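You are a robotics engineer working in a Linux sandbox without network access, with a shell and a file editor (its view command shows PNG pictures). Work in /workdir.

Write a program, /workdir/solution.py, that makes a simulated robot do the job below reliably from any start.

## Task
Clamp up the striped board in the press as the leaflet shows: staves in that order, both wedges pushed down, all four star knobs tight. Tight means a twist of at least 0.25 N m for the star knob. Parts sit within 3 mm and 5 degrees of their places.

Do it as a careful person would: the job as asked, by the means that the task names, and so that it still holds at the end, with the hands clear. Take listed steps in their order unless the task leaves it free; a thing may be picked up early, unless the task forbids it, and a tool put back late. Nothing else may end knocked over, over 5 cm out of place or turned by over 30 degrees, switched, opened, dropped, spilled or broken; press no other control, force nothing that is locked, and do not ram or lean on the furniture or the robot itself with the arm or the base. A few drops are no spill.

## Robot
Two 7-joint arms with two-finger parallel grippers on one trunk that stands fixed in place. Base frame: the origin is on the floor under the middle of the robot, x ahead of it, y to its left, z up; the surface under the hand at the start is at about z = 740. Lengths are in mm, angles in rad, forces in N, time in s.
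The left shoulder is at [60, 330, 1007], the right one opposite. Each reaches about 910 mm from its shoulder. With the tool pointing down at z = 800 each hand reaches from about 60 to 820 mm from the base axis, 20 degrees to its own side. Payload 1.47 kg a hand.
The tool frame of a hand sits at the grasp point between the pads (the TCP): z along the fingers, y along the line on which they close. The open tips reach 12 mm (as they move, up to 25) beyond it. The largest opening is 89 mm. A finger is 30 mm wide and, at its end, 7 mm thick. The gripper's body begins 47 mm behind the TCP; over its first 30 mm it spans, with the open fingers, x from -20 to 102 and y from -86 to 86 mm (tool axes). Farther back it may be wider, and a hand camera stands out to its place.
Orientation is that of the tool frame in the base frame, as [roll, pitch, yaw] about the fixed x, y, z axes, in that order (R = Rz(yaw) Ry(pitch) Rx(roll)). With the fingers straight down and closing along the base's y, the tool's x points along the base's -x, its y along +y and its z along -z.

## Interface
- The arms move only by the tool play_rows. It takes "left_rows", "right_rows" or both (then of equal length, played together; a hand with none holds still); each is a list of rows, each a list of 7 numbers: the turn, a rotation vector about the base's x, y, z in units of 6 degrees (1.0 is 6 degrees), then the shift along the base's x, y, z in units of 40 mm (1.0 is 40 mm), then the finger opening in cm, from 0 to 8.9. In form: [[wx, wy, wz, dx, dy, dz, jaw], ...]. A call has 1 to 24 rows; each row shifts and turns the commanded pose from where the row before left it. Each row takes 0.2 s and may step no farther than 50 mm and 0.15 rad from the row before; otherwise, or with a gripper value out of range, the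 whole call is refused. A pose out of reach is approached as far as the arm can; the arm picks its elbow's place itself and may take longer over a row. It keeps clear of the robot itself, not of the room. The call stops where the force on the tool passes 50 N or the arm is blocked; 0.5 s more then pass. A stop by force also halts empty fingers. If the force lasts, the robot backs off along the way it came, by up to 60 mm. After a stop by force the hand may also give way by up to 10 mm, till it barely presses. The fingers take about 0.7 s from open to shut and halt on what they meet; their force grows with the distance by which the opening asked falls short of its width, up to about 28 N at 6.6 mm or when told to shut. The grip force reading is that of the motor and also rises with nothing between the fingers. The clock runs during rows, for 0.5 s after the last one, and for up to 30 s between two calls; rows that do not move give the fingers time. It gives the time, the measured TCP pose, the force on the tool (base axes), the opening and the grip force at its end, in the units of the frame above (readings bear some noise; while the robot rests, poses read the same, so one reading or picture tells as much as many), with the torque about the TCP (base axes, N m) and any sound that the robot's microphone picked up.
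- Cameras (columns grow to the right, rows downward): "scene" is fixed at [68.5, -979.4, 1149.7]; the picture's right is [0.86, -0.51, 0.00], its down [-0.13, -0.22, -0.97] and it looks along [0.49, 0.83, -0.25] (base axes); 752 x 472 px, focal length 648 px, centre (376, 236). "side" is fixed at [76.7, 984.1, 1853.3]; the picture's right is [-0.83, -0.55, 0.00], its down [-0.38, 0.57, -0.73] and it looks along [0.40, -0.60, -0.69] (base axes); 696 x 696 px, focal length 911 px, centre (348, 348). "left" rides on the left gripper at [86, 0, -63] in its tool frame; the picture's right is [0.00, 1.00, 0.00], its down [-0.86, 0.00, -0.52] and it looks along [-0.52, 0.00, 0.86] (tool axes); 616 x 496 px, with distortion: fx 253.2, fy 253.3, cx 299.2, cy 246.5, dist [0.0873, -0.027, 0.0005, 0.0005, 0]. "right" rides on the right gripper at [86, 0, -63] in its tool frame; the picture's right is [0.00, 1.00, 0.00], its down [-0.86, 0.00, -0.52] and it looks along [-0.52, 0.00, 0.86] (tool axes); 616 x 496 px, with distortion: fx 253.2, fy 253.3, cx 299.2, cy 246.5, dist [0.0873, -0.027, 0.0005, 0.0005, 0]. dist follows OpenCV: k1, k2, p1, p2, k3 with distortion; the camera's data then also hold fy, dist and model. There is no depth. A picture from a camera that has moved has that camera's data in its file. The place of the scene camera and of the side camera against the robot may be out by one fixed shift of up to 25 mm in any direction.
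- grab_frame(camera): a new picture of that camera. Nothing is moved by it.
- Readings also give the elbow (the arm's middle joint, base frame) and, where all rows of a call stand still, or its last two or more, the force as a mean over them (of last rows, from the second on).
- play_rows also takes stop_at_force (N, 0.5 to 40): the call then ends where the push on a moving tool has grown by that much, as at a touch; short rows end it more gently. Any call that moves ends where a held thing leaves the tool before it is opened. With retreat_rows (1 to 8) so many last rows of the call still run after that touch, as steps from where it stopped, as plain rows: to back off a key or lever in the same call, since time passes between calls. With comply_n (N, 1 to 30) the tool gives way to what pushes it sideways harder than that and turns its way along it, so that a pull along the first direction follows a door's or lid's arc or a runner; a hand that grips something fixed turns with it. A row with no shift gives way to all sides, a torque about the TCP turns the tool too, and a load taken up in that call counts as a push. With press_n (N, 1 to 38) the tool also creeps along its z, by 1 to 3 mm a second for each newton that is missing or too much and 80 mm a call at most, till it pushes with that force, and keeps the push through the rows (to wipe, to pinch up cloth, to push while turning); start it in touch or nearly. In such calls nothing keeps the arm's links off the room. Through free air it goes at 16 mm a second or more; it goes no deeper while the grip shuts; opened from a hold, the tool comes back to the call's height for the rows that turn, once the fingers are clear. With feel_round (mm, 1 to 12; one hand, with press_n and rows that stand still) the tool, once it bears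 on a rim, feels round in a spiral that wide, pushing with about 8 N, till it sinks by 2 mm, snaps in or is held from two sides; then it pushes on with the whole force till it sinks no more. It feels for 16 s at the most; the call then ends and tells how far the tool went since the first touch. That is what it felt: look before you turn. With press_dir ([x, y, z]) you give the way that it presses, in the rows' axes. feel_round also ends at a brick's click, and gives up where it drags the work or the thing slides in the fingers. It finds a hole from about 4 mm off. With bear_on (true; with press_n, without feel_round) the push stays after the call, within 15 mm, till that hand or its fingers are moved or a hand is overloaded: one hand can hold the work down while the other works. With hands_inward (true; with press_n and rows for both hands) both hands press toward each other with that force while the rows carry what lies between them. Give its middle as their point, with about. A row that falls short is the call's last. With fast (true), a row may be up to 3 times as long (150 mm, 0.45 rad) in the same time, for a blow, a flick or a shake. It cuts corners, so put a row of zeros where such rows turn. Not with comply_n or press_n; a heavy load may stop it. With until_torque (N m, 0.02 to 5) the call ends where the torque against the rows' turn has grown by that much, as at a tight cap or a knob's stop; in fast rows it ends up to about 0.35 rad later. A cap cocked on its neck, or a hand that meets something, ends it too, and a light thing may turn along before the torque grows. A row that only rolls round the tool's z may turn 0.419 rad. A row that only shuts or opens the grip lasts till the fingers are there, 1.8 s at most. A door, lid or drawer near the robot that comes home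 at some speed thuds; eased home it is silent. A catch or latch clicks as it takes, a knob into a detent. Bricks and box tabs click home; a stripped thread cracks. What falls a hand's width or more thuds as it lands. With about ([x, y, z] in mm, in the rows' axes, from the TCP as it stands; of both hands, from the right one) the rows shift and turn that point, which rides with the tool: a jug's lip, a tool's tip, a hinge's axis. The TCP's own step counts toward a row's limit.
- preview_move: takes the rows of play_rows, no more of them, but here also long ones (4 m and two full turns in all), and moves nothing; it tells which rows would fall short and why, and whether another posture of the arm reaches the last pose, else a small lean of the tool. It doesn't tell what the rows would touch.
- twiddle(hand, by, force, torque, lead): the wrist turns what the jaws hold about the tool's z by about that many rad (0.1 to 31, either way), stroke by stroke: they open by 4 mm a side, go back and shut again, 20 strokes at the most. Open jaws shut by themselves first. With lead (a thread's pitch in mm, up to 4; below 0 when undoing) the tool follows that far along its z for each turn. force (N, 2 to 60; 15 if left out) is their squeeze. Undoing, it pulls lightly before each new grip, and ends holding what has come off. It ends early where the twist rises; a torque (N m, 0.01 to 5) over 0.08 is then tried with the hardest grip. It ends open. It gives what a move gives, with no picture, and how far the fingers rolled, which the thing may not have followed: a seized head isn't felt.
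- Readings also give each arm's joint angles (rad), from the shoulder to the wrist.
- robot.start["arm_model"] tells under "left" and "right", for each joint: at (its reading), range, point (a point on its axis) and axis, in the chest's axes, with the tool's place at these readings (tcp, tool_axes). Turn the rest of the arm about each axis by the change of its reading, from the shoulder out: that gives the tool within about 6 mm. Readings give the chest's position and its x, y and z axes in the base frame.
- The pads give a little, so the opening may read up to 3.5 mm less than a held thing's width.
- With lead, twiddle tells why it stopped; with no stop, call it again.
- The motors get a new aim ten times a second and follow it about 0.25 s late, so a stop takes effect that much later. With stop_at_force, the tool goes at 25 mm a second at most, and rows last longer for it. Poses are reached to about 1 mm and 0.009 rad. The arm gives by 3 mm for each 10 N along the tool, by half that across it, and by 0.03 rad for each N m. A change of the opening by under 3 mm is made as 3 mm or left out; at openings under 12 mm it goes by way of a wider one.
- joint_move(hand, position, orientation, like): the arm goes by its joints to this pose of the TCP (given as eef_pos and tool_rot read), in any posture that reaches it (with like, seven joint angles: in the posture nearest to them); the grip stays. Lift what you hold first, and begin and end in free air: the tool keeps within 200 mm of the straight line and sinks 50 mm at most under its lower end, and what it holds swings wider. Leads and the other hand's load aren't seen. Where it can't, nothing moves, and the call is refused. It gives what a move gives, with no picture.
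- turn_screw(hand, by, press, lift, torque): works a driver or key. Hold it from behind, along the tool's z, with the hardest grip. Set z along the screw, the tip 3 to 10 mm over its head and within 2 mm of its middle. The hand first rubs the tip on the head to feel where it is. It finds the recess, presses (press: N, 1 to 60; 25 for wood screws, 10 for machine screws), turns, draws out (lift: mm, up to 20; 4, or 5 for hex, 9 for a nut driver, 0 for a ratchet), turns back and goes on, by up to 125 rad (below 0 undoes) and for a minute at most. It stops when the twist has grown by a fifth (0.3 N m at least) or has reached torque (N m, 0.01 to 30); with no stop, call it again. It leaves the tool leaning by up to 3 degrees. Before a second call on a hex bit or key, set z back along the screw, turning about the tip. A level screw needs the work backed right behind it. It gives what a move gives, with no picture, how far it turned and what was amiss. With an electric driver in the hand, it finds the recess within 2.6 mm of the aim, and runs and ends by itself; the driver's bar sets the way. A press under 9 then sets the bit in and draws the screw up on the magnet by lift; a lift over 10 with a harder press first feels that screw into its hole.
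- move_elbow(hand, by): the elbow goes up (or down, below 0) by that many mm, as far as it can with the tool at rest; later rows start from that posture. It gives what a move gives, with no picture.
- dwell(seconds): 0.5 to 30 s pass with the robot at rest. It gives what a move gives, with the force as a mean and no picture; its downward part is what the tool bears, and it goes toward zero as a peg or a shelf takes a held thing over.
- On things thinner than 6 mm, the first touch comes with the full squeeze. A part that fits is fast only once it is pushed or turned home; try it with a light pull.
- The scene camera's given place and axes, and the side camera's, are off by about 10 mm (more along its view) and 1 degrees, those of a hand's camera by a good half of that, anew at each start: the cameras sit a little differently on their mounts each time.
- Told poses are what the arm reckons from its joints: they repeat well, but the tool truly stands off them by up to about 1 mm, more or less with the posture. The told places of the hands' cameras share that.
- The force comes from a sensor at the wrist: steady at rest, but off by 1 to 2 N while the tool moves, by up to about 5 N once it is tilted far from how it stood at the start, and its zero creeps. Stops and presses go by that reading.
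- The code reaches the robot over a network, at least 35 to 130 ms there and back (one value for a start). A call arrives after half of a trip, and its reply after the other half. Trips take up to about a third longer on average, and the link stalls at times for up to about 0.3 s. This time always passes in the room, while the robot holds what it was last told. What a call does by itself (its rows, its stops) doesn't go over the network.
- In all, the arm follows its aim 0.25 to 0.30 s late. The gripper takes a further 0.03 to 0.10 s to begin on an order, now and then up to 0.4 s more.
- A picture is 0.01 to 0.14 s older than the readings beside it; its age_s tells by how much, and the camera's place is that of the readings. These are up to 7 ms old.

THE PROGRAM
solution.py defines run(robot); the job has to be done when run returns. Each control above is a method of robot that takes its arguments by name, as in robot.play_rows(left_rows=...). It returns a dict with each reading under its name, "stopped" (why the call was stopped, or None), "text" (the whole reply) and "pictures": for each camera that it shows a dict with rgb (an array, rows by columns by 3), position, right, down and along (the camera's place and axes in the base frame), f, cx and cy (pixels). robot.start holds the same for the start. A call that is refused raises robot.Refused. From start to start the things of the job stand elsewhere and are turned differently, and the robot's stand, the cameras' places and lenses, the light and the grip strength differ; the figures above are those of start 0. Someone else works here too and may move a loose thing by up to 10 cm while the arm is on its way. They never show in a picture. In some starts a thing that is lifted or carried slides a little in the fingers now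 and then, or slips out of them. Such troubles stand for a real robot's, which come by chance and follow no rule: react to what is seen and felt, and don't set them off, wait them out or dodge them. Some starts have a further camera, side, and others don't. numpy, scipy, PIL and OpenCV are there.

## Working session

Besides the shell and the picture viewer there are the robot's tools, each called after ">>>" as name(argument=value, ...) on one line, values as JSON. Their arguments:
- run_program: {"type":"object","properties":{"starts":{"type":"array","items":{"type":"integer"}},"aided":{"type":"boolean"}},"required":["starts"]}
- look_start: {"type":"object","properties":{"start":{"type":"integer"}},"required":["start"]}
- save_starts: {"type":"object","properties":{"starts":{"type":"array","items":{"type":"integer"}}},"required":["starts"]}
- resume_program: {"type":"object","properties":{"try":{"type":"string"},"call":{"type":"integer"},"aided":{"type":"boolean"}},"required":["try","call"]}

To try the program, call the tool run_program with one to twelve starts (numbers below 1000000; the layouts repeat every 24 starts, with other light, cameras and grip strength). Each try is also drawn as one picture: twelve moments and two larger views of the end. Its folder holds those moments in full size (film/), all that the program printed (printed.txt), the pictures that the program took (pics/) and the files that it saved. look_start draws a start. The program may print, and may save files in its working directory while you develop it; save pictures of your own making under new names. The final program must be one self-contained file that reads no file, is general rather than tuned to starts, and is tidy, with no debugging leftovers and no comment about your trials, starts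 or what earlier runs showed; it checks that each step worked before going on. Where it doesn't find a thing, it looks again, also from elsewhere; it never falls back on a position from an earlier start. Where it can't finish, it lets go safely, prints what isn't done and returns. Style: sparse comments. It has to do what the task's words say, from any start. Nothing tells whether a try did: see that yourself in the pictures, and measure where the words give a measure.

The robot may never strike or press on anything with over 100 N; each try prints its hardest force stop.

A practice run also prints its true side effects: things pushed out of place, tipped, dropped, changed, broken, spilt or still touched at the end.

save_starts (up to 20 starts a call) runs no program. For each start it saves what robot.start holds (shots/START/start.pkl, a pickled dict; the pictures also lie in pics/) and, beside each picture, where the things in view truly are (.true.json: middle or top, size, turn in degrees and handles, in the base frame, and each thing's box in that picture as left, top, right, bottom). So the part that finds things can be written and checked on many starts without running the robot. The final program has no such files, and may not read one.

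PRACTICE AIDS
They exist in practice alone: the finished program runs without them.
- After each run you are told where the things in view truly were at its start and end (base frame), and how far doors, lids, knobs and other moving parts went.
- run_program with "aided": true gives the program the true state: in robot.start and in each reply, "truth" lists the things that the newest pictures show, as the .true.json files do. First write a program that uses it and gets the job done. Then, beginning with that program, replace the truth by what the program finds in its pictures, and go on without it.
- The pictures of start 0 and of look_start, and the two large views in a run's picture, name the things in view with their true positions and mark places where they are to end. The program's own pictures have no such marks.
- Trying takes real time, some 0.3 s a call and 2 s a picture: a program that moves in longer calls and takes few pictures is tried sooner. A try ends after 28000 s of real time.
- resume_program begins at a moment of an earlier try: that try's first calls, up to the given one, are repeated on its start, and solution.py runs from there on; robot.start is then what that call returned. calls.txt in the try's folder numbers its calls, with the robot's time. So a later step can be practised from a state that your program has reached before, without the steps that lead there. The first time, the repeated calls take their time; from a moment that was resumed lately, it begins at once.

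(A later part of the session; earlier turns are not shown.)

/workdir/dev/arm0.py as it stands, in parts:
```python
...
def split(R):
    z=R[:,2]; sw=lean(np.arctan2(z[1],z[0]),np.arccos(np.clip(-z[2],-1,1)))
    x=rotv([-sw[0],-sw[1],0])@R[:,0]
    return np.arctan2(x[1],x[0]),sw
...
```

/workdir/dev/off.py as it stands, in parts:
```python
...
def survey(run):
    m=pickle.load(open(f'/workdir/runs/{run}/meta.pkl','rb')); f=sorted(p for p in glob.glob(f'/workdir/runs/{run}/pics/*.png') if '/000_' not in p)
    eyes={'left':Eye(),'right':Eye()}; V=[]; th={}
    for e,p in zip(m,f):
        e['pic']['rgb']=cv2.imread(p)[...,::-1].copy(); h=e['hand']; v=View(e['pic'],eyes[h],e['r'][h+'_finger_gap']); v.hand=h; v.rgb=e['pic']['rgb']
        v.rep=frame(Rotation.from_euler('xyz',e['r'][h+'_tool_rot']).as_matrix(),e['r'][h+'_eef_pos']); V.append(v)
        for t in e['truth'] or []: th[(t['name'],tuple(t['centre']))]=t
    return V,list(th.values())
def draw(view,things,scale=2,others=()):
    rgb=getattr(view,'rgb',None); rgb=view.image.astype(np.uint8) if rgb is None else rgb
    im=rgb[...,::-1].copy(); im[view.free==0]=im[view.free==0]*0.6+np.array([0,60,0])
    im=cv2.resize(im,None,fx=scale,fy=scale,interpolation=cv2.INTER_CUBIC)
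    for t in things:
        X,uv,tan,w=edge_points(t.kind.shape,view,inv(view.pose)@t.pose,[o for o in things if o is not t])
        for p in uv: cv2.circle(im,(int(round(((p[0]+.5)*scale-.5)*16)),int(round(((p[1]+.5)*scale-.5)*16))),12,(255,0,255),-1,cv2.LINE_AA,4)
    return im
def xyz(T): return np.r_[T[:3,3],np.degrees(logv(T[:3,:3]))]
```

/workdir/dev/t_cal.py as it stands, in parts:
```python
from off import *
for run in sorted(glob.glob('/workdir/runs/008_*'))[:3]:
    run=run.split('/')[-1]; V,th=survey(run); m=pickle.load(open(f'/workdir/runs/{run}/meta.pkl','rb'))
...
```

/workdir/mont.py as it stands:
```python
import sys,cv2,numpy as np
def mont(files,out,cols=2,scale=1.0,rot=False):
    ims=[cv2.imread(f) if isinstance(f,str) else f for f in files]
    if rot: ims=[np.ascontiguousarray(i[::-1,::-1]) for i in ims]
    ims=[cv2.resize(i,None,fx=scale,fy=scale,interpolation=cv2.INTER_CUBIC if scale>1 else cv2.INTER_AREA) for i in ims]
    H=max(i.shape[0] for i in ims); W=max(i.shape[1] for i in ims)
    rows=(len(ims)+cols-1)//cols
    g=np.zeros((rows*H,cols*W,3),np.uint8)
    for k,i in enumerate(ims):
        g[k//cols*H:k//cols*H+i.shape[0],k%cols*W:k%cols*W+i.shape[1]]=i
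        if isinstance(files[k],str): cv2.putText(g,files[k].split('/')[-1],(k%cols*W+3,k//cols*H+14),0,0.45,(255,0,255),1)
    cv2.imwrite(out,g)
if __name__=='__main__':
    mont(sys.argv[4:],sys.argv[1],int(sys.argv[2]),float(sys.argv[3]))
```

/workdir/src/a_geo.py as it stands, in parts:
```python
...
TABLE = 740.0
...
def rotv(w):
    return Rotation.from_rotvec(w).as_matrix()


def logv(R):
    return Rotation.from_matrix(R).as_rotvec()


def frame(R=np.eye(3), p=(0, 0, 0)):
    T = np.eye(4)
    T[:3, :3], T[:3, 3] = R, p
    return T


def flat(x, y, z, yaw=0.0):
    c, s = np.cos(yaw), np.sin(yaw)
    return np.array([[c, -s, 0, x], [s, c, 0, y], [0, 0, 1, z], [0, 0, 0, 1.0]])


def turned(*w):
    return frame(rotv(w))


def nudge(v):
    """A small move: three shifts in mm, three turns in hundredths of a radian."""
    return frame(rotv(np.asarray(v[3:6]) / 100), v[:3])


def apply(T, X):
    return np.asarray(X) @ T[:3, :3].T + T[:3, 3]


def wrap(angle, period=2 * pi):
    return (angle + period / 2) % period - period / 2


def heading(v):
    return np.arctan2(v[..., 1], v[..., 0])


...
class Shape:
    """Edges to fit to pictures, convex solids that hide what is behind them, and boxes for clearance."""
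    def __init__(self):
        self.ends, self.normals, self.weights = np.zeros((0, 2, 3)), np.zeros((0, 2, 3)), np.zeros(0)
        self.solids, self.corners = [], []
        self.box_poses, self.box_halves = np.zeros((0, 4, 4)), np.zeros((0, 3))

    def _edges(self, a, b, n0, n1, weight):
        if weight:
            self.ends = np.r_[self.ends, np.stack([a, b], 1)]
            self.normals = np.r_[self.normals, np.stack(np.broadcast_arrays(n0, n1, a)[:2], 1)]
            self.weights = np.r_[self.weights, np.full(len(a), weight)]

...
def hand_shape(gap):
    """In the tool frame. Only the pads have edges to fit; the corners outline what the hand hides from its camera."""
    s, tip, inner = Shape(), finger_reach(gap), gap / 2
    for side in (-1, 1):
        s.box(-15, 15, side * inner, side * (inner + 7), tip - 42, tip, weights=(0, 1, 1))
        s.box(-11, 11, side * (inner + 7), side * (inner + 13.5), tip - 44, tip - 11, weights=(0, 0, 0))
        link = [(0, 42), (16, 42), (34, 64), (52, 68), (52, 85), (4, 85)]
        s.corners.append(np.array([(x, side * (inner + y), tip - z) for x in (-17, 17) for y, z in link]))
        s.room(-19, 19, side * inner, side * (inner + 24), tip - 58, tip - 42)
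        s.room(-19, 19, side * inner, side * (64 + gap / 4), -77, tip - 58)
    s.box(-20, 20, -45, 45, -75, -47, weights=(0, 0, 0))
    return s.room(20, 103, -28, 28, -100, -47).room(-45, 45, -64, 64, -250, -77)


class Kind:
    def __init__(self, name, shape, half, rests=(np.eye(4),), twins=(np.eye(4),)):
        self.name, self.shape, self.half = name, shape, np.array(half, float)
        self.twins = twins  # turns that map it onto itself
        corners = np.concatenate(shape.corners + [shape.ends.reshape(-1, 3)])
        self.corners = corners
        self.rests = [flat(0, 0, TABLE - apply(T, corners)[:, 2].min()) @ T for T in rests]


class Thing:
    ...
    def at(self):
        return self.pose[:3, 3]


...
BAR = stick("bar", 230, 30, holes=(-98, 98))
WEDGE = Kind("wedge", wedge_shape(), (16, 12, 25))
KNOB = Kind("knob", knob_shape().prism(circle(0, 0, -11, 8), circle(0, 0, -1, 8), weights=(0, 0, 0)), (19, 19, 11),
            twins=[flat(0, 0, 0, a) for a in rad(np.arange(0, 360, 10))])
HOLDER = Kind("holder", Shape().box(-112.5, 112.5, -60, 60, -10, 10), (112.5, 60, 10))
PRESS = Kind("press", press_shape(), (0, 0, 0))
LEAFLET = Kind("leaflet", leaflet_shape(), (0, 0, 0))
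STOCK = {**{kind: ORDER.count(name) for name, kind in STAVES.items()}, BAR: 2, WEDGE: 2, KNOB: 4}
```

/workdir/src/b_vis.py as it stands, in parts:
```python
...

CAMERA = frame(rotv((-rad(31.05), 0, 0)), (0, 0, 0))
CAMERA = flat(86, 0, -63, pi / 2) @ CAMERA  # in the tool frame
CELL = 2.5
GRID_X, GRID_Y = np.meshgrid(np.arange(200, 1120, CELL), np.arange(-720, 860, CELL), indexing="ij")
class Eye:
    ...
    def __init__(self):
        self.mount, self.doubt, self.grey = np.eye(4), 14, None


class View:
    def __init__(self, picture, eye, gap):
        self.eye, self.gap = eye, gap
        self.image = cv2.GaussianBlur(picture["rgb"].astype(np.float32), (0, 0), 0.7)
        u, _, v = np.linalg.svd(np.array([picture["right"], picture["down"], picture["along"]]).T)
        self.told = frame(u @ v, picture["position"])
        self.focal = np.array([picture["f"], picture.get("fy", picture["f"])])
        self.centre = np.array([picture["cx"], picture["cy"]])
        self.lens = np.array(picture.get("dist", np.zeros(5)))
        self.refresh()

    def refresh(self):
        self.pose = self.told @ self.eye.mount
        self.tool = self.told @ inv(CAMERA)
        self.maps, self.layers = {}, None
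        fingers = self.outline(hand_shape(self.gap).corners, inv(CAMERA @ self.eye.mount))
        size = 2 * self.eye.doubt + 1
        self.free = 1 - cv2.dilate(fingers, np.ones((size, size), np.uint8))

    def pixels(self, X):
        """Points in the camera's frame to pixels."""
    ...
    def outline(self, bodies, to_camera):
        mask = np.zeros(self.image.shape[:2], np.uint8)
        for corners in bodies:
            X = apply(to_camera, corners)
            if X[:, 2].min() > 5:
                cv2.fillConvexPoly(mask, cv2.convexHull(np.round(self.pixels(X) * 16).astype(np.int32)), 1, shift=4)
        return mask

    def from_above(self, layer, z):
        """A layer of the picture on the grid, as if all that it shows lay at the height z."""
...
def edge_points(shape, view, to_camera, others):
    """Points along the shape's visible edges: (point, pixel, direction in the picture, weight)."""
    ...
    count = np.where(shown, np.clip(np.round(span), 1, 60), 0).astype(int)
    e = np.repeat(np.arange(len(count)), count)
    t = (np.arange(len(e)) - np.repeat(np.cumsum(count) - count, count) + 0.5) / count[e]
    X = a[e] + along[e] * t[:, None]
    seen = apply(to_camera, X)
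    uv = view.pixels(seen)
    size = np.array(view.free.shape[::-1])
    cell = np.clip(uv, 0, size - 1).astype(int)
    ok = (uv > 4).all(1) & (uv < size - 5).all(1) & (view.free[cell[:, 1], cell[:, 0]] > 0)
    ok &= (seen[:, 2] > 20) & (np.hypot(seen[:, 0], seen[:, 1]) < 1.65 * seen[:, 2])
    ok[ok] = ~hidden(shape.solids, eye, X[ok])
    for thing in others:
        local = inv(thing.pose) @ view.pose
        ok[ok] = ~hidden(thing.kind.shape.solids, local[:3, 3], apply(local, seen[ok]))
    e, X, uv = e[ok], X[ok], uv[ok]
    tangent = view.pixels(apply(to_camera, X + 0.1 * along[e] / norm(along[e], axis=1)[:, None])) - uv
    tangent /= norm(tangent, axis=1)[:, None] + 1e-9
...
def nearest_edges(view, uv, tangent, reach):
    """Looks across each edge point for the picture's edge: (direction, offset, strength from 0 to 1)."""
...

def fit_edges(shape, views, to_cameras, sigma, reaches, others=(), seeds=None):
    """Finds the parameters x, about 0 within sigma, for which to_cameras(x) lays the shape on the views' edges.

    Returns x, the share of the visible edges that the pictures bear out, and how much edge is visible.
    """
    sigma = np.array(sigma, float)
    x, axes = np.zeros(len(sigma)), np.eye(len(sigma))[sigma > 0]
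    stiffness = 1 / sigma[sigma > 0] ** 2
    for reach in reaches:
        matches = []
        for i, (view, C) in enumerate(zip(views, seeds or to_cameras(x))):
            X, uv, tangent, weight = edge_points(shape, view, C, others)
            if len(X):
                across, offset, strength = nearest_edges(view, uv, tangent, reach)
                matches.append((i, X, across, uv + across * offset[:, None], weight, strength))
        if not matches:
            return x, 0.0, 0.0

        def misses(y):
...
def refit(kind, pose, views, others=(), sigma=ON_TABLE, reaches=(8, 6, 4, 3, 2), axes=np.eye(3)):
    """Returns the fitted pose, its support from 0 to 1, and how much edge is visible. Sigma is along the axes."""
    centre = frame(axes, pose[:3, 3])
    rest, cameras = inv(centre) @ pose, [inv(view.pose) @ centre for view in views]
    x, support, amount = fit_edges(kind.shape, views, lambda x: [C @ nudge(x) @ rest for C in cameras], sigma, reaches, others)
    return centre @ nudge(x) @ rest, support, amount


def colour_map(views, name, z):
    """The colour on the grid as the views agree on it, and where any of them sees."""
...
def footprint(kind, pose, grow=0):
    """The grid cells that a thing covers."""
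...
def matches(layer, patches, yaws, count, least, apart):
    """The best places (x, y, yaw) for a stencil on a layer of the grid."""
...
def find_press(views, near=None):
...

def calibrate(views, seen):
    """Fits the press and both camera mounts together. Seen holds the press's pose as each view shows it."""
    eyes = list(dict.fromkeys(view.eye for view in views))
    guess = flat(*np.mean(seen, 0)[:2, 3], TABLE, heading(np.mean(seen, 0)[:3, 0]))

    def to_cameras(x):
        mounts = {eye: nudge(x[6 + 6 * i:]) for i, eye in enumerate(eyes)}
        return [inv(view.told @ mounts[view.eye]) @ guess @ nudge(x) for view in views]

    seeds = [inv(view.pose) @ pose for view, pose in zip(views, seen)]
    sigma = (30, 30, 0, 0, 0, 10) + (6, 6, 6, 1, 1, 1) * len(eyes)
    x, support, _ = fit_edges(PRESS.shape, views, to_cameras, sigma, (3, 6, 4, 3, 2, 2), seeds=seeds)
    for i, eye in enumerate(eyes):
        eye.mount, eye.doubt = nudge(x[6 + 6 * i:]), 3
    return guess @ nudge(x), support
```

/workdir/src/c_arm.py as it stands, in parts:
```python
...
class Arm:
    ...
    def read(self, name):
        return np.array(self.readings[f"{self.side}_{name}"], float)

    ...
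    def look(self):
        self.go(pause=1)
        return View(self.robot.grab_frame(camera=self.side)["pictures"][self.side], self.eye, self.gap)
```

View /workdir/tmp/m.png

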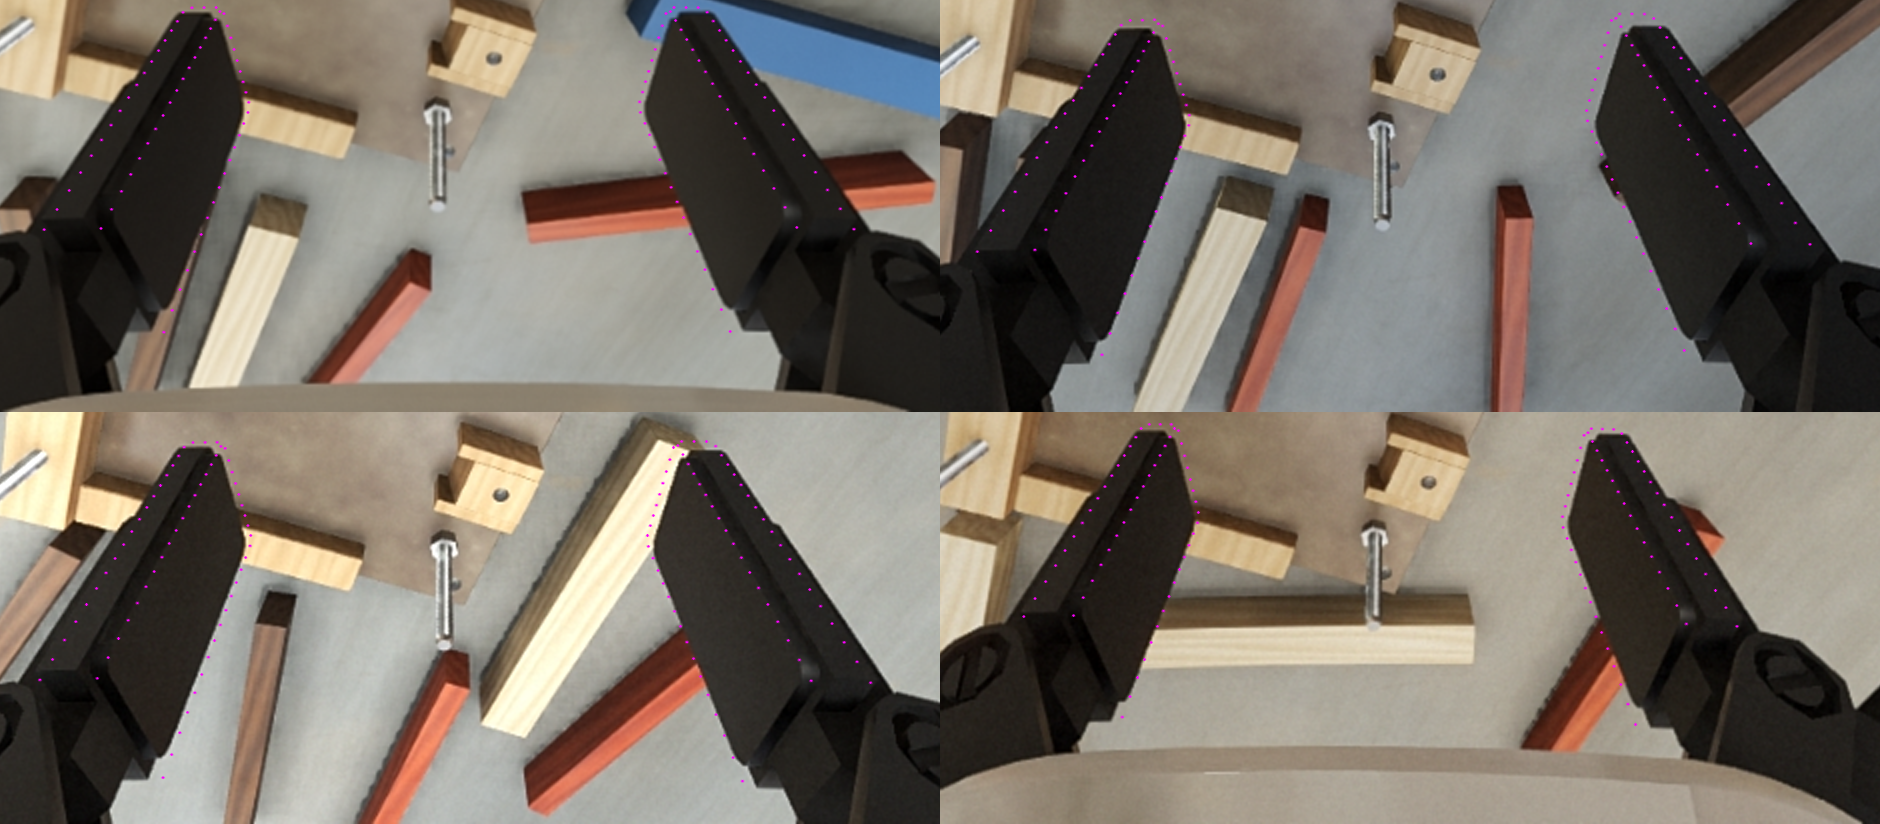

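```bash
cd /workdir/dev; cat > t_fing.py <<'EOF'
from off import *
from scipy.optimize import least_squares
def pads(p,g=88.8):
    s=Shape(); t=12.2+p[0]; i=g/2+p[1]; o=g/2+7+p[2]; xn=15+p[3]; xf=-15+p[4]
    for q in (-1,1):
        a=np.array([(xn,q*o,t-14),(xf,q*i,t-34),(xf+4,q*i,t),(xn,q*(i+1.5),t)]); b=np.array([(xn,q*o,t-3),(xf,q*i,t-4),(xn-4,q*i,t),(xn,q*(o-1.5),t)])
        s._edges(a,b,np.array([0.7,0,-0.7]),np.zeros(3),1)
    return s
runs=[r.split('/')[-1] for r in sorted(glob.glob('/workdir/runs/008_*'))]
res={}; keep=[]
for run in runs:
  for al in (0.5,1,1.5):
    V,th=survey(run)
    for v in V:
        d=inv(v.tool)@v.rep; v.told=v.tool@frame(rotv(al*logv(d[:3,:3])),al*d[:3,3])@CAMERA; v.refresh()
    P=find_press([V[i] for i in (1,2,3)])
    use=[V[i] for i in (3,4,5,7,8,9)]; seen=[find_press([v],P) for v in use]
    P,s=calibrate(use,seen)
    for v in V: v.refresh()
    res.setdefault(al,[]).append(np.r_[s,np.array([xyz(refit(PRESS,P,[v],sigma=(3,3,3,0,0,1),reaches=(3,2,2))[0])[:3]-P[:3,3] for v in use]).std(0),abs(xyz(P)[5])])
    if al==1: keep+=[V[1:4],[V[0],V[6],V[7]]]
for al in res: print(al,np.mean(res[al],0).round(3).tolist())
p=np.array([-1,0.3,0,0,0.])
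for vs in keep:
    for v in vs: v.free[:]=1
for reach in (6,4,3,2):
    obs=[]; S=pads(p)
    for k,vs in enumerate(keep):
        for v in vs:
            C=inv(CAMERA@v.eye.mount); X,uv,tan,w=edge_points(S,v,C,()); n,off,st=nearest_edges(v,uv,tan,reach)
            d=np.array([norm(np.cross(X-e[0],(e[1]-e[0])/norm(e[1]-e[0])),axis=1) for e in S.ends]).argmin(0); t=norm(X-S.ends[d,0],axis=1)/norm(S.ends[d,1]-S.ends[d,0],axis=1)
            obs.append((k,v,C,d,t,n,uv+n*off[:,None],st))
    def f(z):
        S=pads(z[:5]); r=[]
        for k,v,C,d,t,n,g,st in obs:
            X=S.ends[d,0]*(1-t[:,None])+S.ends[d,1]*t[:,None]; y=z[5+4*k:9+4*k]
            r.append(((v.pixels(apply(C@nudge(np.r_[y[:3],0,0,y[3]]),X))-g)*n).sum(1)*st)
        return np.r_[np.concatenate(r),z[5:]*1.0,z[:5]*0.5]
    o=least_squares(f,np.r_[p,np.zeros(4*len(keep))],loss='cauchy',f_scale=0.5); p=o.x[:5]; print(p,np.median(abs(o.fun)))
print(o.x[5:].reshape(-1,4).T)
mont([draw(vs[0],[Thing(Kind('h',pads(p),(0,0,0)),vs[0].tool)],2)[580:,160:1100] for vs in keep[:4]],'/workdir/tmp/m.png',2)
EOF
python t_fing.py
```

```text
0.5 [0.882, 0.273, 0.215, 0.386, 0.396]
1 [0.889, 0.244, 0.2, 0.355, 0.272]
1.5 [0.88, 0.316, 0.258, 0.402, 0.286]
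[-2.15  0.32  1.05 -0.19  0.21] 0.08529094169341594
[-2.2   0.29  1.02 -0.12  0.29] 0.08850830418264607
[-2.17  0.31  1.05 -0.15  0.24] 0.09004200705138593
[-2.15  0.32  1.07 -0.17  0.22] 0.08477900957318196
[[-0.1   0.29 -0.47 -0.02 -0.17  0.29 -0.14  0.22 -0.    0.01  0.05  0.01  0.24 -0.39 -0.17  0.2 ]
 [ 0.09  0.01 -0.15  0.65  0.39  0.2   0.63  0.15 -0.39  0.07  0.06 -0.07 -0.26 -0.24 -0.54  0.03]
 [ 0.3   0.82 -0.48 -0.36 -0.29  0.27 -0.45  0.37  0.04  0.27 -0.45  0.1  -0.47  0.38  0.11 -0.69]
 [-0.36 -0.09  1.2   1.05  0.45  1.19 -1.06 -0.57  0.43  0.72 -0.26 -0.1  -1.55 -0.9   0.46  0.06]]
```

```bash
cd /workdir/src; python - <<'EOF'
s=open('a_geo.py').read()
s=s.replace('''    """In the tool frame. Only the pads have edges to fit; the corners outline what the hand hides from its camera."""''','''    """In the tool frame; the corners outline what the hand hides from its camera."""''')
s=s.replace("tip - 42, tip, weights=(0, 1, 1))","tip - 42, tip, weights=(0, 0, 0))")
s=s.replace('''class Kind:''','''def open_pads_shape():
    """The outline of the wide open pads as the hand's camera sees it."""
    s = Shape()
    for side in (-1, 1):
        a = np.array([(14.8, 52.5, -4), (-14.8, 44.7, -24), (-11, 44.7, 10), (14.8, 46, 10)]) * (1, side, 1)
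        b = np.array([(14.8, 52.5, 7), (-14.8, 44.7, 6), (11, 44.7, 10), (14.8, 51, 10)]) * (1, side, 1)
        s.edges(a, b, np.array([0.7, 0, -0.7]), np.zeros(3), 1)
    return s


class Kind:''').replace('_edges(','edges(')
s=s.replace('STOCK = ','PADS = open_pads_shape()\nSTOCK = ')
open('a_geo.py','w').write(s)
s=open('b_vis.py').read()
s=s.replace('''CAMERA = frame(rotv((-rad(31.05), 0, 0)), (0, 0, 0))
CAMERA = flat(86, 0, -63, pi / 2) @ CAMERA  # in the tool frame''','''CAMERA = flat(86, 0, -63, pi / 2) @ turned(-rad(31.05), 0, 0)  # in the tool frame''')
s=s.replace('''    def __init__(self, picture, eye, gap):
        self.eye, self.gap = eye, gap''','''    def __init__(self, picture, eye, tool, gap):
        self.eye, self.tool, self.gap = eye, tool, gap''')
s=s.replace('''        u, _, v = np.linalg.svd(np.array([picture["right"], picture["down"], picture["along"]]).T)
        self.told = frame(u @ v, picture["position"])
''','')
s=s.replace('''        self.pose = self.told @ self.eye.mount
        self.tool = self.told @ inv(CAMERA)
''','''        self.pose = self.tool @ self.eye.mount
''').replace("inv(CAMERA @ self.eye.mount)","inv(self.eye.mount)").replace("self.mount, self.doubt, self.grey = np.eye(4), 14, None","self.mount, self.doubt, self.grey = CAMERA, 14, None")
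s=s.replace("& (view.free[cell[:, 1], cell[:, 0]] > 0)","& ((view.free[cell[:, 1], cell[:, 0]] > 0) | (shape is PADS))")
s=s.replace("def fit_edges(shape, views,","def fit_edges(shapes, views,").replace("lays the shape on the views' edges","lays each shape on its view's edges")
s=s.replace("for i, (view, C) in enumerate(zip(views, seeds or to_cameras(x))):","for i, (shape, view, C) in enumerate(zip(shapes, views, seeds or to_cameras(x))):")
s=s.replace("x, support, amount = fit_edges(kind.shape, views, lambda x: [C @ nudge(x) @ rest for C in cameras], sigma, reaches, others)","x, support, amount = fit_edges([kind.shape] * len(views), views, lambda x: [C @ nudge(x) @ rest for C in cameras],\n                                   sigma, reaches, others)")
s=s[:s.index('def calibrate')]+'''def calibrate(views, seen):
    """Fits the press and both camera mounts together. Seen holds the press's pose as each view shows it."""
    eyes = list(dict.fromkeys(view.eye for view in views))
    press = flat(*np.mean(seen, 0)[:2, 3], TABLE, heading(np.mean(seen, 0)[:3, 0]))
    seeds = [inv(view.pose) @ pose for view, pose in zip(views, seen)]

    def to_cameras(x):
        from_tool = {eye: inv(eye.mount @ nudge(x[6 + 6 * i:])) for i, eye in enumerate(eyes)}
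        return ([from_tool[view.eye] @ inv(view.tool) @ press @ nudge(x) for view in views]
                + [from_tool[view.eye] for view in views])

    sigma = (30, 30, 0, 0, 0, 10) + (6, 6, 6, 1, 1, 1) * len(eyes)
    for shapes in ([PRESS.shape], [PRESS.shape, PADS]):
        shapes = [shape for shape in shapes for _ in views]
        x, support, _ = fit_edges(shapes, views * 2, to_cameras, sigma, (4, 5, 4, 3, 2), seeds=seeds)
        press, seeds = press @ nudge(x), None
        for i, eye in enumerate(eyes):
            eye.mount, eye.doubt = eye.mount @ nudge(x[6 + 6 * i:]), 3
    return press, support


def find_table(views, press):
    """The grid cells of the table top."""
    grey = (colour_map(views, "table", TABLE)[0] > 0.5) | footprint(PRESS, press, 10)
    grey = cv2.morphologyEx(grey.astype(np.uint8), cv2.MORPH_OPEN, np.ones((5, 5), np.uint8))
    labels = cv2.connectedComponents(grey)[1]
    top = labels == np.median(labels[footprint(PRESS, press)])
    mask = np.zeros_like(grey)
    return cv2.fillConvexPoly(mask, cv2.convexHull(cv2.findNonZero(top.astype(np.uint8))), 1) > 0


def find_leaflet(views, press):
    layer = colour_map(views, "paper", TABLE)[0] * (GRID_X > press[0, 3] + 40)
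    places = matches(layer, [(-20, 40, -240, 240, -1), (0, 40, -210, 210, 1)], rad(np.arange(-30, 31, 2)), 4, 0.1, (15, 30))
    fits = [refit(LEAFLET, flat(x, y, TABLE, yaw), views, sigma=(15, 30, 0, 0, 0, 5), reaches=(14, 10, 8, 6, 4, 3, 2))
            for x, y, yaw in places]
    pose, support, _ = max(fits, key=lambda fit: fit[1], default=(None, 0, 0))
    return pose if support > 0.4 else None


def colour_match(kind, pose, views, others):
    """How much of the thing's outline has its colour, less how much of that colour lies just outside."""
    inside, outside = [np.zeros(0)], [np.zeros(0)]
    for view in views:
        to_camera = inv(view.pose)
        body = view.outline([kind.corners], to_camera @ pose)
        if body.any():
            rim = cv2.dilate(body, np.ones((9, 9), np.uint8)) > cv2.dilate(body, np.ones((3, 3), np.uint8))
            clear = view.free > 0
            for thing in others:
                if thing.kind is kind:
                    rim &= view.outline([kind.corners], to_camera @ thing.pose) == 0
            colour = view.colour("pine" if kind is HOLDER else kind.name)
            inside.append(colour[(body > 0) & clear])
            outside.append(colour[rim & clear])
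    inside, outside = np.concatenate(inside), np.concatenate(outside)
    return inside.sum() / max(len(inside), 20) - outside.sum() / max(len(outside), 20)


def judge(kind, guesses, views, others, **options):
    """Fits each guess and returns the best: (merit from 0 to 1, pose)."""
    best = (0.0, guesses[0])
    for guess in guesses:
        pose, support, amount = refit(kind, guess, views, others, **options)
        if amount > 6 and support > 0.3:
            merit = 0.6 * support + 0.4 * colour_match(kind, pose, views, others)
            best = max(best, (merit, pose), key=lambda pair: pair[0])
    return best


def showing(views, point, count=3):
    """The views that show a point best."""
    def worth(view):
        X = apply(inv(view.pose), point)
        u, v = view.pixels(X).astype(int)
        height, width = view.free.shape
        return X[2] / (X @ X) if X[2] > 0 and 10 < u < width - 10 and 10 < v < height - 10 and view.free[v, u] else 0

    return [view for view in sorted(views, key=worth, reverse=True)[:count] if worth(view)]


def find_parts(kind, views, area, others, count):
    """Up to count things of a kind within an area of the grid, the surest first."""
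    length, width, height = 2 * kind.half
    holders = [thing for thing in others if thing.kind is HOLDER] if kind is KNOB else []
    long = length > 100
    patches = [(-length / 2 - 10, length / 2 + 10, -width / 2 - 10, width / 2 + 10, -1),
               (-length / 2, length / 2, -width / 2, width / 2, 1)]
    layer = colour_map(views, "pine" if kind is HOLDER else kind.name, TABLE + (36 if holders or kind is WEDGE else 20))[0]
    places = matches(layer * area, patches, rad(np.arange(0, 180, 4)) if long else [0], count + 2, 0.12,
                     (length * 0.75, width * 0.75))
    found = []
    for x, y, yaw in places:
        yaws = [yaw] if long else rad(np.arange(0, 360, 30) if kind is WEDGE else (0, 20, 40))
        rise = 20 * any((abs(apply(inv(holder.pose), (x, y, TABLE))[:2]) < HOLDER.half[:2]).all() for holder in holders)
        guesses = [flat(x, y, rise, a) @ kind.rests[0] for a in yaws]
        found.append(judge(kind, guesses, showing(views, (x, y, TABLE + height)), others))
    things = []
    for merit, pose in sorted(found, key=lambda pair: -pair[0]):
        if merit > 0.45 and all((abs(apply(inv(t.pose), pose[:3, 3]))[:2] > 1.6 * kind.half[:2]).any() for t in things):
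            things.append(Thing(kind, pose))
            things[-1].merit = merit
    return things[:count + 1]
'''
open('b_vis.py','w').write(s)
s=open('c_arm.py').read()
s=s.replace("self.eye, self.gap)","self.eye, self.pose, self.gap)")
open('c_arm.py','w').write(s)
s=open('../dev/off.py').read()
s=s.replace("v=View(e['pic'],eyes[h],e['r'][h+'_finger_gap'])","v=View(e['pic'],eyes[h],frame(Rotation.from_euler('xyz',e['r'][h+'_tool_rot']).as_matrix(),e['r'][h+'_eef_pos']),e['r'][h+'_finger_gap'])")
open('../dev/off.py','w').write(s)
EOF
cat > ../dev/t_det.py <<'EOF'
from off import *
NAME={'walnut':'walnut stave','ash':'ash stave','padauk':'padauk stave','bar':'blue clamping bar','wedge':'yellow wedge','knob':'star knob','holder':'knob holder','leaflet':'press leaflet'}
def cmp(t,th):
    c=[u for u in th if u['name']==NAME[t.kind.name]]
    if not c: return 'n/a'
    u=min(c,key=lambda u:norm(np.array(u['centre'][:2])-t.at[:2])); per={'wedge':360,'knob':60}.get(t.kind.name,180); off=90 if t.kind.name in('wedge','holder','leaflet') else 0
    d=t.at[:2]-u['centre'][:2]; e=wrap(np.degrees(heading(t.pose[:3,0]))-u['yaw']-off,per)
    if t.kind is BAR: e=wrap(e,90)
    return f"({d[0]:.1f},{d[1]:.1f},{e:.1f})"
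ims=[]
for run in sorted(glob.glob('/workdir/runs/008_*')):
    run=run.split('/')[-1]; V,th=survey(run); t0=time.time()
    P=find_press([V[i] for i in (1,2,3)])
    use=[V[i] for i in (3,4,5,7,8,9)]; seen=[find_press([v],P) for v in use]
    P,s=calibrate(use,seen)
    for v in V: v.refresh()
    print(run,xyz(P)[[0,1,5]],round(s,2)); W=[Thing(PRESS,P)]
    table=find_table(V,P); L=find_leaflet(V,P); area=table&~footprint(PRESS,P,3)
    if L is not None: W.append(Thing(LEAFLET,L)); print('  leaflet',xyz(L),cmp(W[-1],th),refit(LEAFLET,L,V,reaches=(2,))[1:]); area&=~footprint(LEAFLET,L)
    for kind,n in [(HOLDER,1)]+list(STOCK.items()):
        f=find_parts(kind,V,area,W,n); print('  ',kind.name,n,*[f"{t.merit:.2f}"+cmp(t,th) for t in f]); W+=f[:n]
        if kind is not HOLDER:
            for t in f[:n]: area&=~footprint(kind,t.pose)
    print('  ',time.time()-t0)
    pickle.dump([(t.kind.name,t.pose) for t in W],open(f'/workdir/runs/{run}/world.pkl','wb'))
    o=sum(v.from_above(v.image*v.free[...,None],TABLE+10) for v in V)/(1e-3+sum(v.from_above(v.free*np.float32(1),TABLE+10) for v in V))[...,None]
    o[~table]*=0.5
    for t in W: cv2.drawContours(o,cv2.findContours(footprint(t.kind,t.pose,5).astype(np.uint8),0,1)[0],-1,(255,0,255),1)
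    ims.append(o[::-1,::-1,::-1].astype(np.uint8))
mont(ims,'/workdir/tmp/m.png',3)
EOF
cd ../dev; python t_det.py
```

```text
008_start30 [730.21  49.7    0.  ] 0.83
  leaflet [870.32  16.77 740.     0.     0.    -0.87] (-89.7,7.8,0.1) (0.7046132017218366, 256.4571357946867)
   holder 1 0.82(-0.1,-0.7,-0.1)
   walnut 3 0.94(-0.0,0.5,0.5) 0.93(-0.2,-0.8,-0.2) 0.87(0.6,0.2,0.1)
   ash 2 0.88(-0.1,0.3,-0.3) 0.84(0.6,0.1,-0.2)
   padauk 2 0.93(-0.5,-0.3,-0.5) 0.79(-0.3,-0.5,0.5)
   bar 2 0.97(0.3,-1.1,-0.2) 0.94(-1.3,-0.2,0.4)
   wedge 2 0.95(-0.0,-0.4,-0.3) 0.86(0.2,0.0,0.8)
   knob 4 0.77(-0.3,-1.0,-1.6) 0.76(0.4,-1.1,0.0) 0.76(0.2,-0.7,2.0) 0.73(0.2,-0.4,0.0)
   5.690939903259277
008_start31 [729.69  48.94  -0.32] 0.89
  leaflet [842.95  25.39 740.     0.     0.     0.23] (-91.1,5.4,-0.8) (0.6542218965925636, 341.24435433183396)
   holder 1 0.70(-0.8,-0.4,0.3)
   walnut 3 0.97(-1.9,1.7,0.1) 0.84(0.9,-0.2,-0.4) 0.79(1.3,-0.1,-0.8)
   ash 2 0.85(-0.5,0.2,-0.6) 0.67(-0.8,-1.3,0.2)
   padauk 2 0.91(0.0,1.0,-0.5) 0.87(-0.5,0.5,0.5)
   bar 2 0.83(-1.5,-1.0,-0.2) 0.81(-1.0,-0.2,-0.5)
   wedge 2 0.85(-1.3,0.0,0.9) 0.76(-0.7,0.4,3.4)
   knob 4 0.68(-0.6,0.6,0.7) 0.68(-0.3,0.8,0.7) 0.65(-0.9,0.5,0.7) 0.63(-0.6,1.0,1.6)
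   6.321833372116089
008_start33 [730.29  48.61  -0.39] 0.91
  leaflet [827.7  -36.49 740.     0.     0.     4.47] (-93.3,-5.5,-0.5) (0.8413095564662676, 349.0519218011657)
   holder 1 0.78(0.5,-0.2,-0.3)
   walnut 3 0.95(1.1,-0.2,-0.1) 0.81(1.2,-1.2,0.8) 0.75(29.6,-14.8,-0.9)
   ash 2 0.90(0.4,-1.1,-0.1) 0.81(0.3,0.6,-0.6)
   padauk 2 0.94(0.9,0.8,-0.2) 0.93(0.7,1.1,-0.8)
   bar 2 0.99(-0.2,-1.0,0.1) 0.97(-0.9,-0.3,-0.8)
   wedge 2 0.91(-0.2,0.4,-0.3) 0.83(-0.9,-0.1,0.1)
   knob 4 0.82(-0.4,-0.6,0.7) 0.74(-0.1,-0.7,-1.5) 0.67(-0.4,-0.2,1.3)
   6.4203503131866455
008_start34 [729.87   0.11   0.19] 0.9
  leaflet [ 827.11 -100.95  740.      0.      0.     -3.26] (-92.9,8.1,-0.3) (0.7826946456799286, 356.05845514965597)
   holder 1 0.77(0.2,-0.3,-0.3)
   walnut 3 0.92(0.3,-2.5,0.1) 0.85(-0.4,0.2,0.2) 0.79(-0.5,0.1,0.3)
   ash 2 0.87(-1.4,-0.4,0.3) 0.83(-1.5,0.2,0.1)
   padauk 2 0.92(-0.5,-0.1,-0.2) 0.81(-2.0,-1.0,0.4)
   bar 2 0.94(0.0,-0.6,-0.2) 0.92(-0.3,-0.2,0.3)
   wedge 2 0.92(0.1,-0.1,0.9) 0.89(0.4,-1.2,0.4)
   knob 4 0.76(0.4,0.1,0.9) 0.68(-0.3,0.4,1.0)
   6.049235105514526
008_start35 [730.68 100.7   -0.1 ] 0.91
  leaflet [866.89  76.22 740.     0.     0.    -0.58] (-92.1,-3.8,-0.6) (0.8142816003868363, 266.4040874250766)
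   holder 1 0.76(1.3,0.6,0.4)
   walnut 3 0.94(-0.9,0.7,-0.6) 0.92(0.7,1.0,-0.1) 0.76(-0.2,1.9,-0.3)
   ash 2 0.86(0.6,1.0,0.2) 0.80(0.5,1.5,-0.6)
   padauk 2 0.93(-0.1,0.7,0.4) 0.92(-0.0,1.0,0.2)
   bar 2 0.98(-0.2,0.7,-0.5) 0.97(-0.3,1.3,-0.1)
   wedge 2 0.89(0.2,0.9,1.9) 0.74(-0.0,0.9,-5.4)
   knob 4 0.74(1.3,0.4,0.1) 0.72(1.1,0.9,-0.2) 0.67(1.2,0.8,-1.2) 0.65(0.9,1.7,0.5)
   6.2330639362335205
008_start37 [730.53  50.34   0.05] 0.93
  leaflet [863.19  70.91 740.     0.     0.    -1.59] (-92.8,-3.1,0.4) (0.7578157058710315, 267.49457036776926)
   holder 1 0.83(0.5,0.4,-0.2)
   walnut 3 0.94(0.5,0.4,0.5) 0.90(0.8,1.1,-0.1) 0.88(0.4,0.9,0.7)
   ash 2 0.88(-0.6,1.2,-0.2) 0.86(-0.2,1.4,-0.0)
   padauk 2 0.94(-0.3,0.3,-0.4) 0.89(-0.0,-0.0,0.3)
   bar 2 0.98(1.2,-0.2,-0.3) 0.96(0.8,-0.5,0.1)
   wedge 2 0.94(0.4,0.1,0.6) 0.91(1.0,-0.1,-0.0)
   knob 4 0.72(0.9,-0.1,-2.9) 0.72(1.2,-0.1,-0.0) 0.71(0.5,0.2,0.3) 0.68(1.1,-0.5,1.3)
   6.577770233154297
008_start38 [780.66 101.57   0.49] 0.84
  leaflet [879.1   60.36 740.     0.     0.     4.94] (-90.9,-0.6,0.9) (0.7153946706883202, 317.41190003593476)
   holder 1 0.67(0.5,-2.8,0.5)
   walnut 3 0.93(-1.2,2.0,0.7) 0.83(1.0,-2.2,0.4) 0.81(-1.3,0.4,0.3)
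   ash 2 0.97(0.5,0.6,0.6) 0.95(-0.4,1.9,0.4)
   padauk 2 0.94(-1.0,1.8,0.2) 0.80(0.1,1.2,0.3)
   bar 2 0.97(0.9,-2.3,-0.1) 0.77(-0.9,-1.8,0.0)
   wedge 2 0.95(1.0,-1.1,1.4) 0.89(2.4,0.4,-1.0)
   knob 4 0.65(3.7,-0.6,2.0) 0.58(0.2,-2.1,-1.2)
   6.177330255508423
008_start42 [730.39  99.9    0.  ] 0.91
  leaflet [813.54 168.84 740.     0.     0.     2.71] (-92.5,-9.2,-0.3) (0.791091841095847, 402.580608968854)
   holder 1 0.76(-0.2,0.1,-0.3)
   walnut 3 0.94(-0.5,-0.5,-0.3) 0.80(-0.5,0.5,-0.4) 0.79(0.1,0.4,-0.0)
   ash 2 0.92(0.6,0.6,-0.2) 0.88(0.0,0.2,0.3)
   padauk 2 0.93(-0.9,-0.3,0.3) 0.90(-0.3,-0.8,-0.2)
   bar 2 0.96(-0.7,-0.6,-0.5) 0.91(1.0,-0.7,-0.1)
   wedge 2 0.91(-0.2,-0.3,-0.5) 0.86(0.5,-0.3,0.3)
   knob 4 0.67(0.4,0.2,-0.9) 0.66(0.1,0.6,0.6) 0.66(-0.2,0.3,-1.3) 0.65(-0.1,-0.6,-2.1)
   6.4231555461883545
```

View /workdir/tmp/m.png

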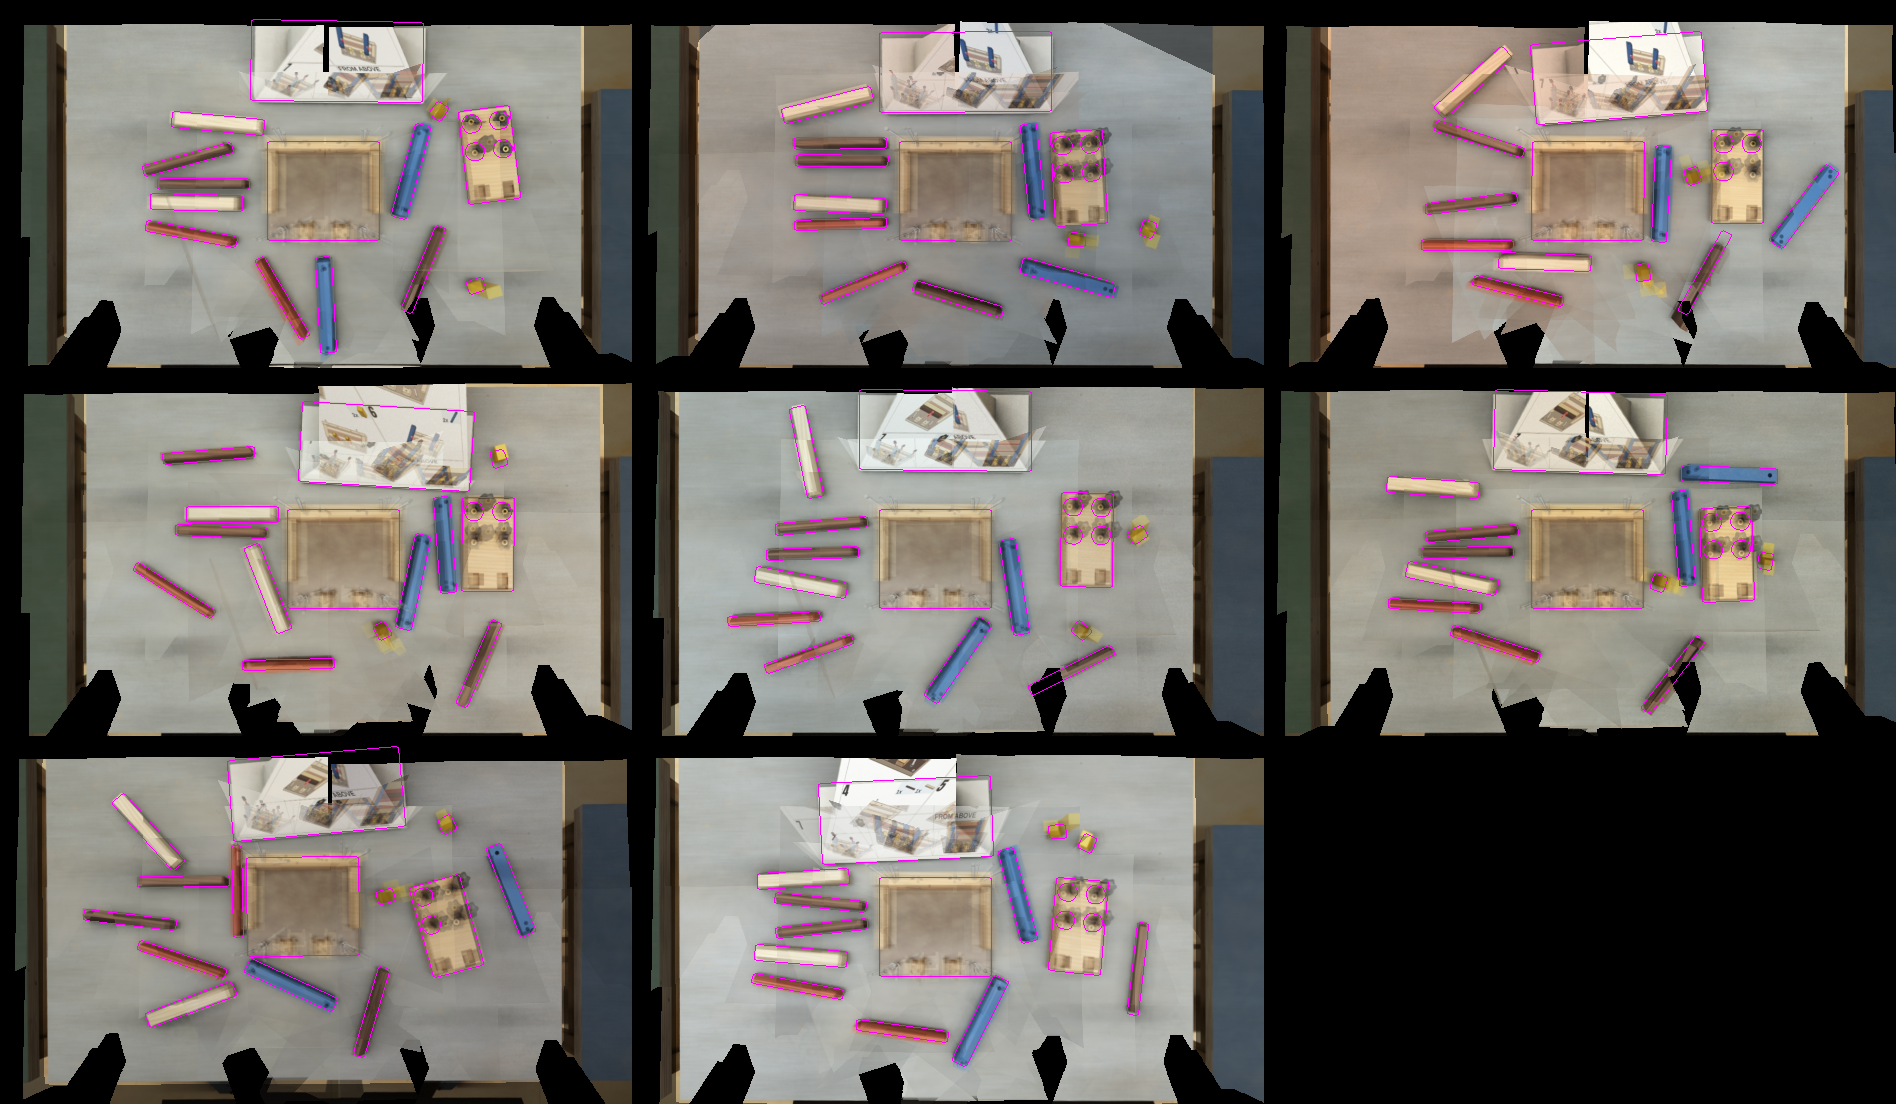

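```bash
cd /workdir/dev; cat > t_knob.py <<'EOF'
from off import *
ims=[]
for run in ('008_start34','008_start38','008_start33'):
    V,th=survey(run); P=find_press([V[i] for i in (1,2,3)]); use=[V[i] for i in (3,4,5,7,8,9)]; P,s=calibrate(use,[find_press([v],P) for v in use])
    for v in V: v.refresh()
    K=[Thing(KNOB,flat(*u['centre'],rad(u['yaw']))) for u in th if u['name']=='star knob']; c=np.mean([k.at for k in K],0)
    for i in (6,0,8):
        v=V[i]; u,w=v.pixels(apply(inv(v.pose),c)).astype(int); u=np.clip(u,70,545); w=np.clip(w,60,435)
        a=draw(v,K,3)[(w-60)*3:(w+60)*3,(u-70)*3:(u+70)*3]; b=cv2.resize(v.colour('knob')[w-60:w+60,u-70:u+70]*255,None,fx=1,fy=1).astype(np.uint8); a[:120,:140]=b[...,None]; ims.append(a)
f=sorted(glob.glob('/workdir/runs/006_start2/pics/*right.png')); print([x[-13:-10] for x in f])
for k in (-10,-6,-2): ims.append(cv2.resize((255*(cv2.imread(f[k])[200:440,180:460]/255)**0.6).astype(np.uint8),None,fx=1.5,fy=1.5,interpolation=cv2.INTER_CUBIC))
mont(ims,'/workdir/tmp/m.png',3)
EOF
python t_knob.py
```

```text
['000', '006', '011', '015', '018', '020', '024', '027', '030', '032', '034', '038', '046', '048', '051', '054', '056']
```

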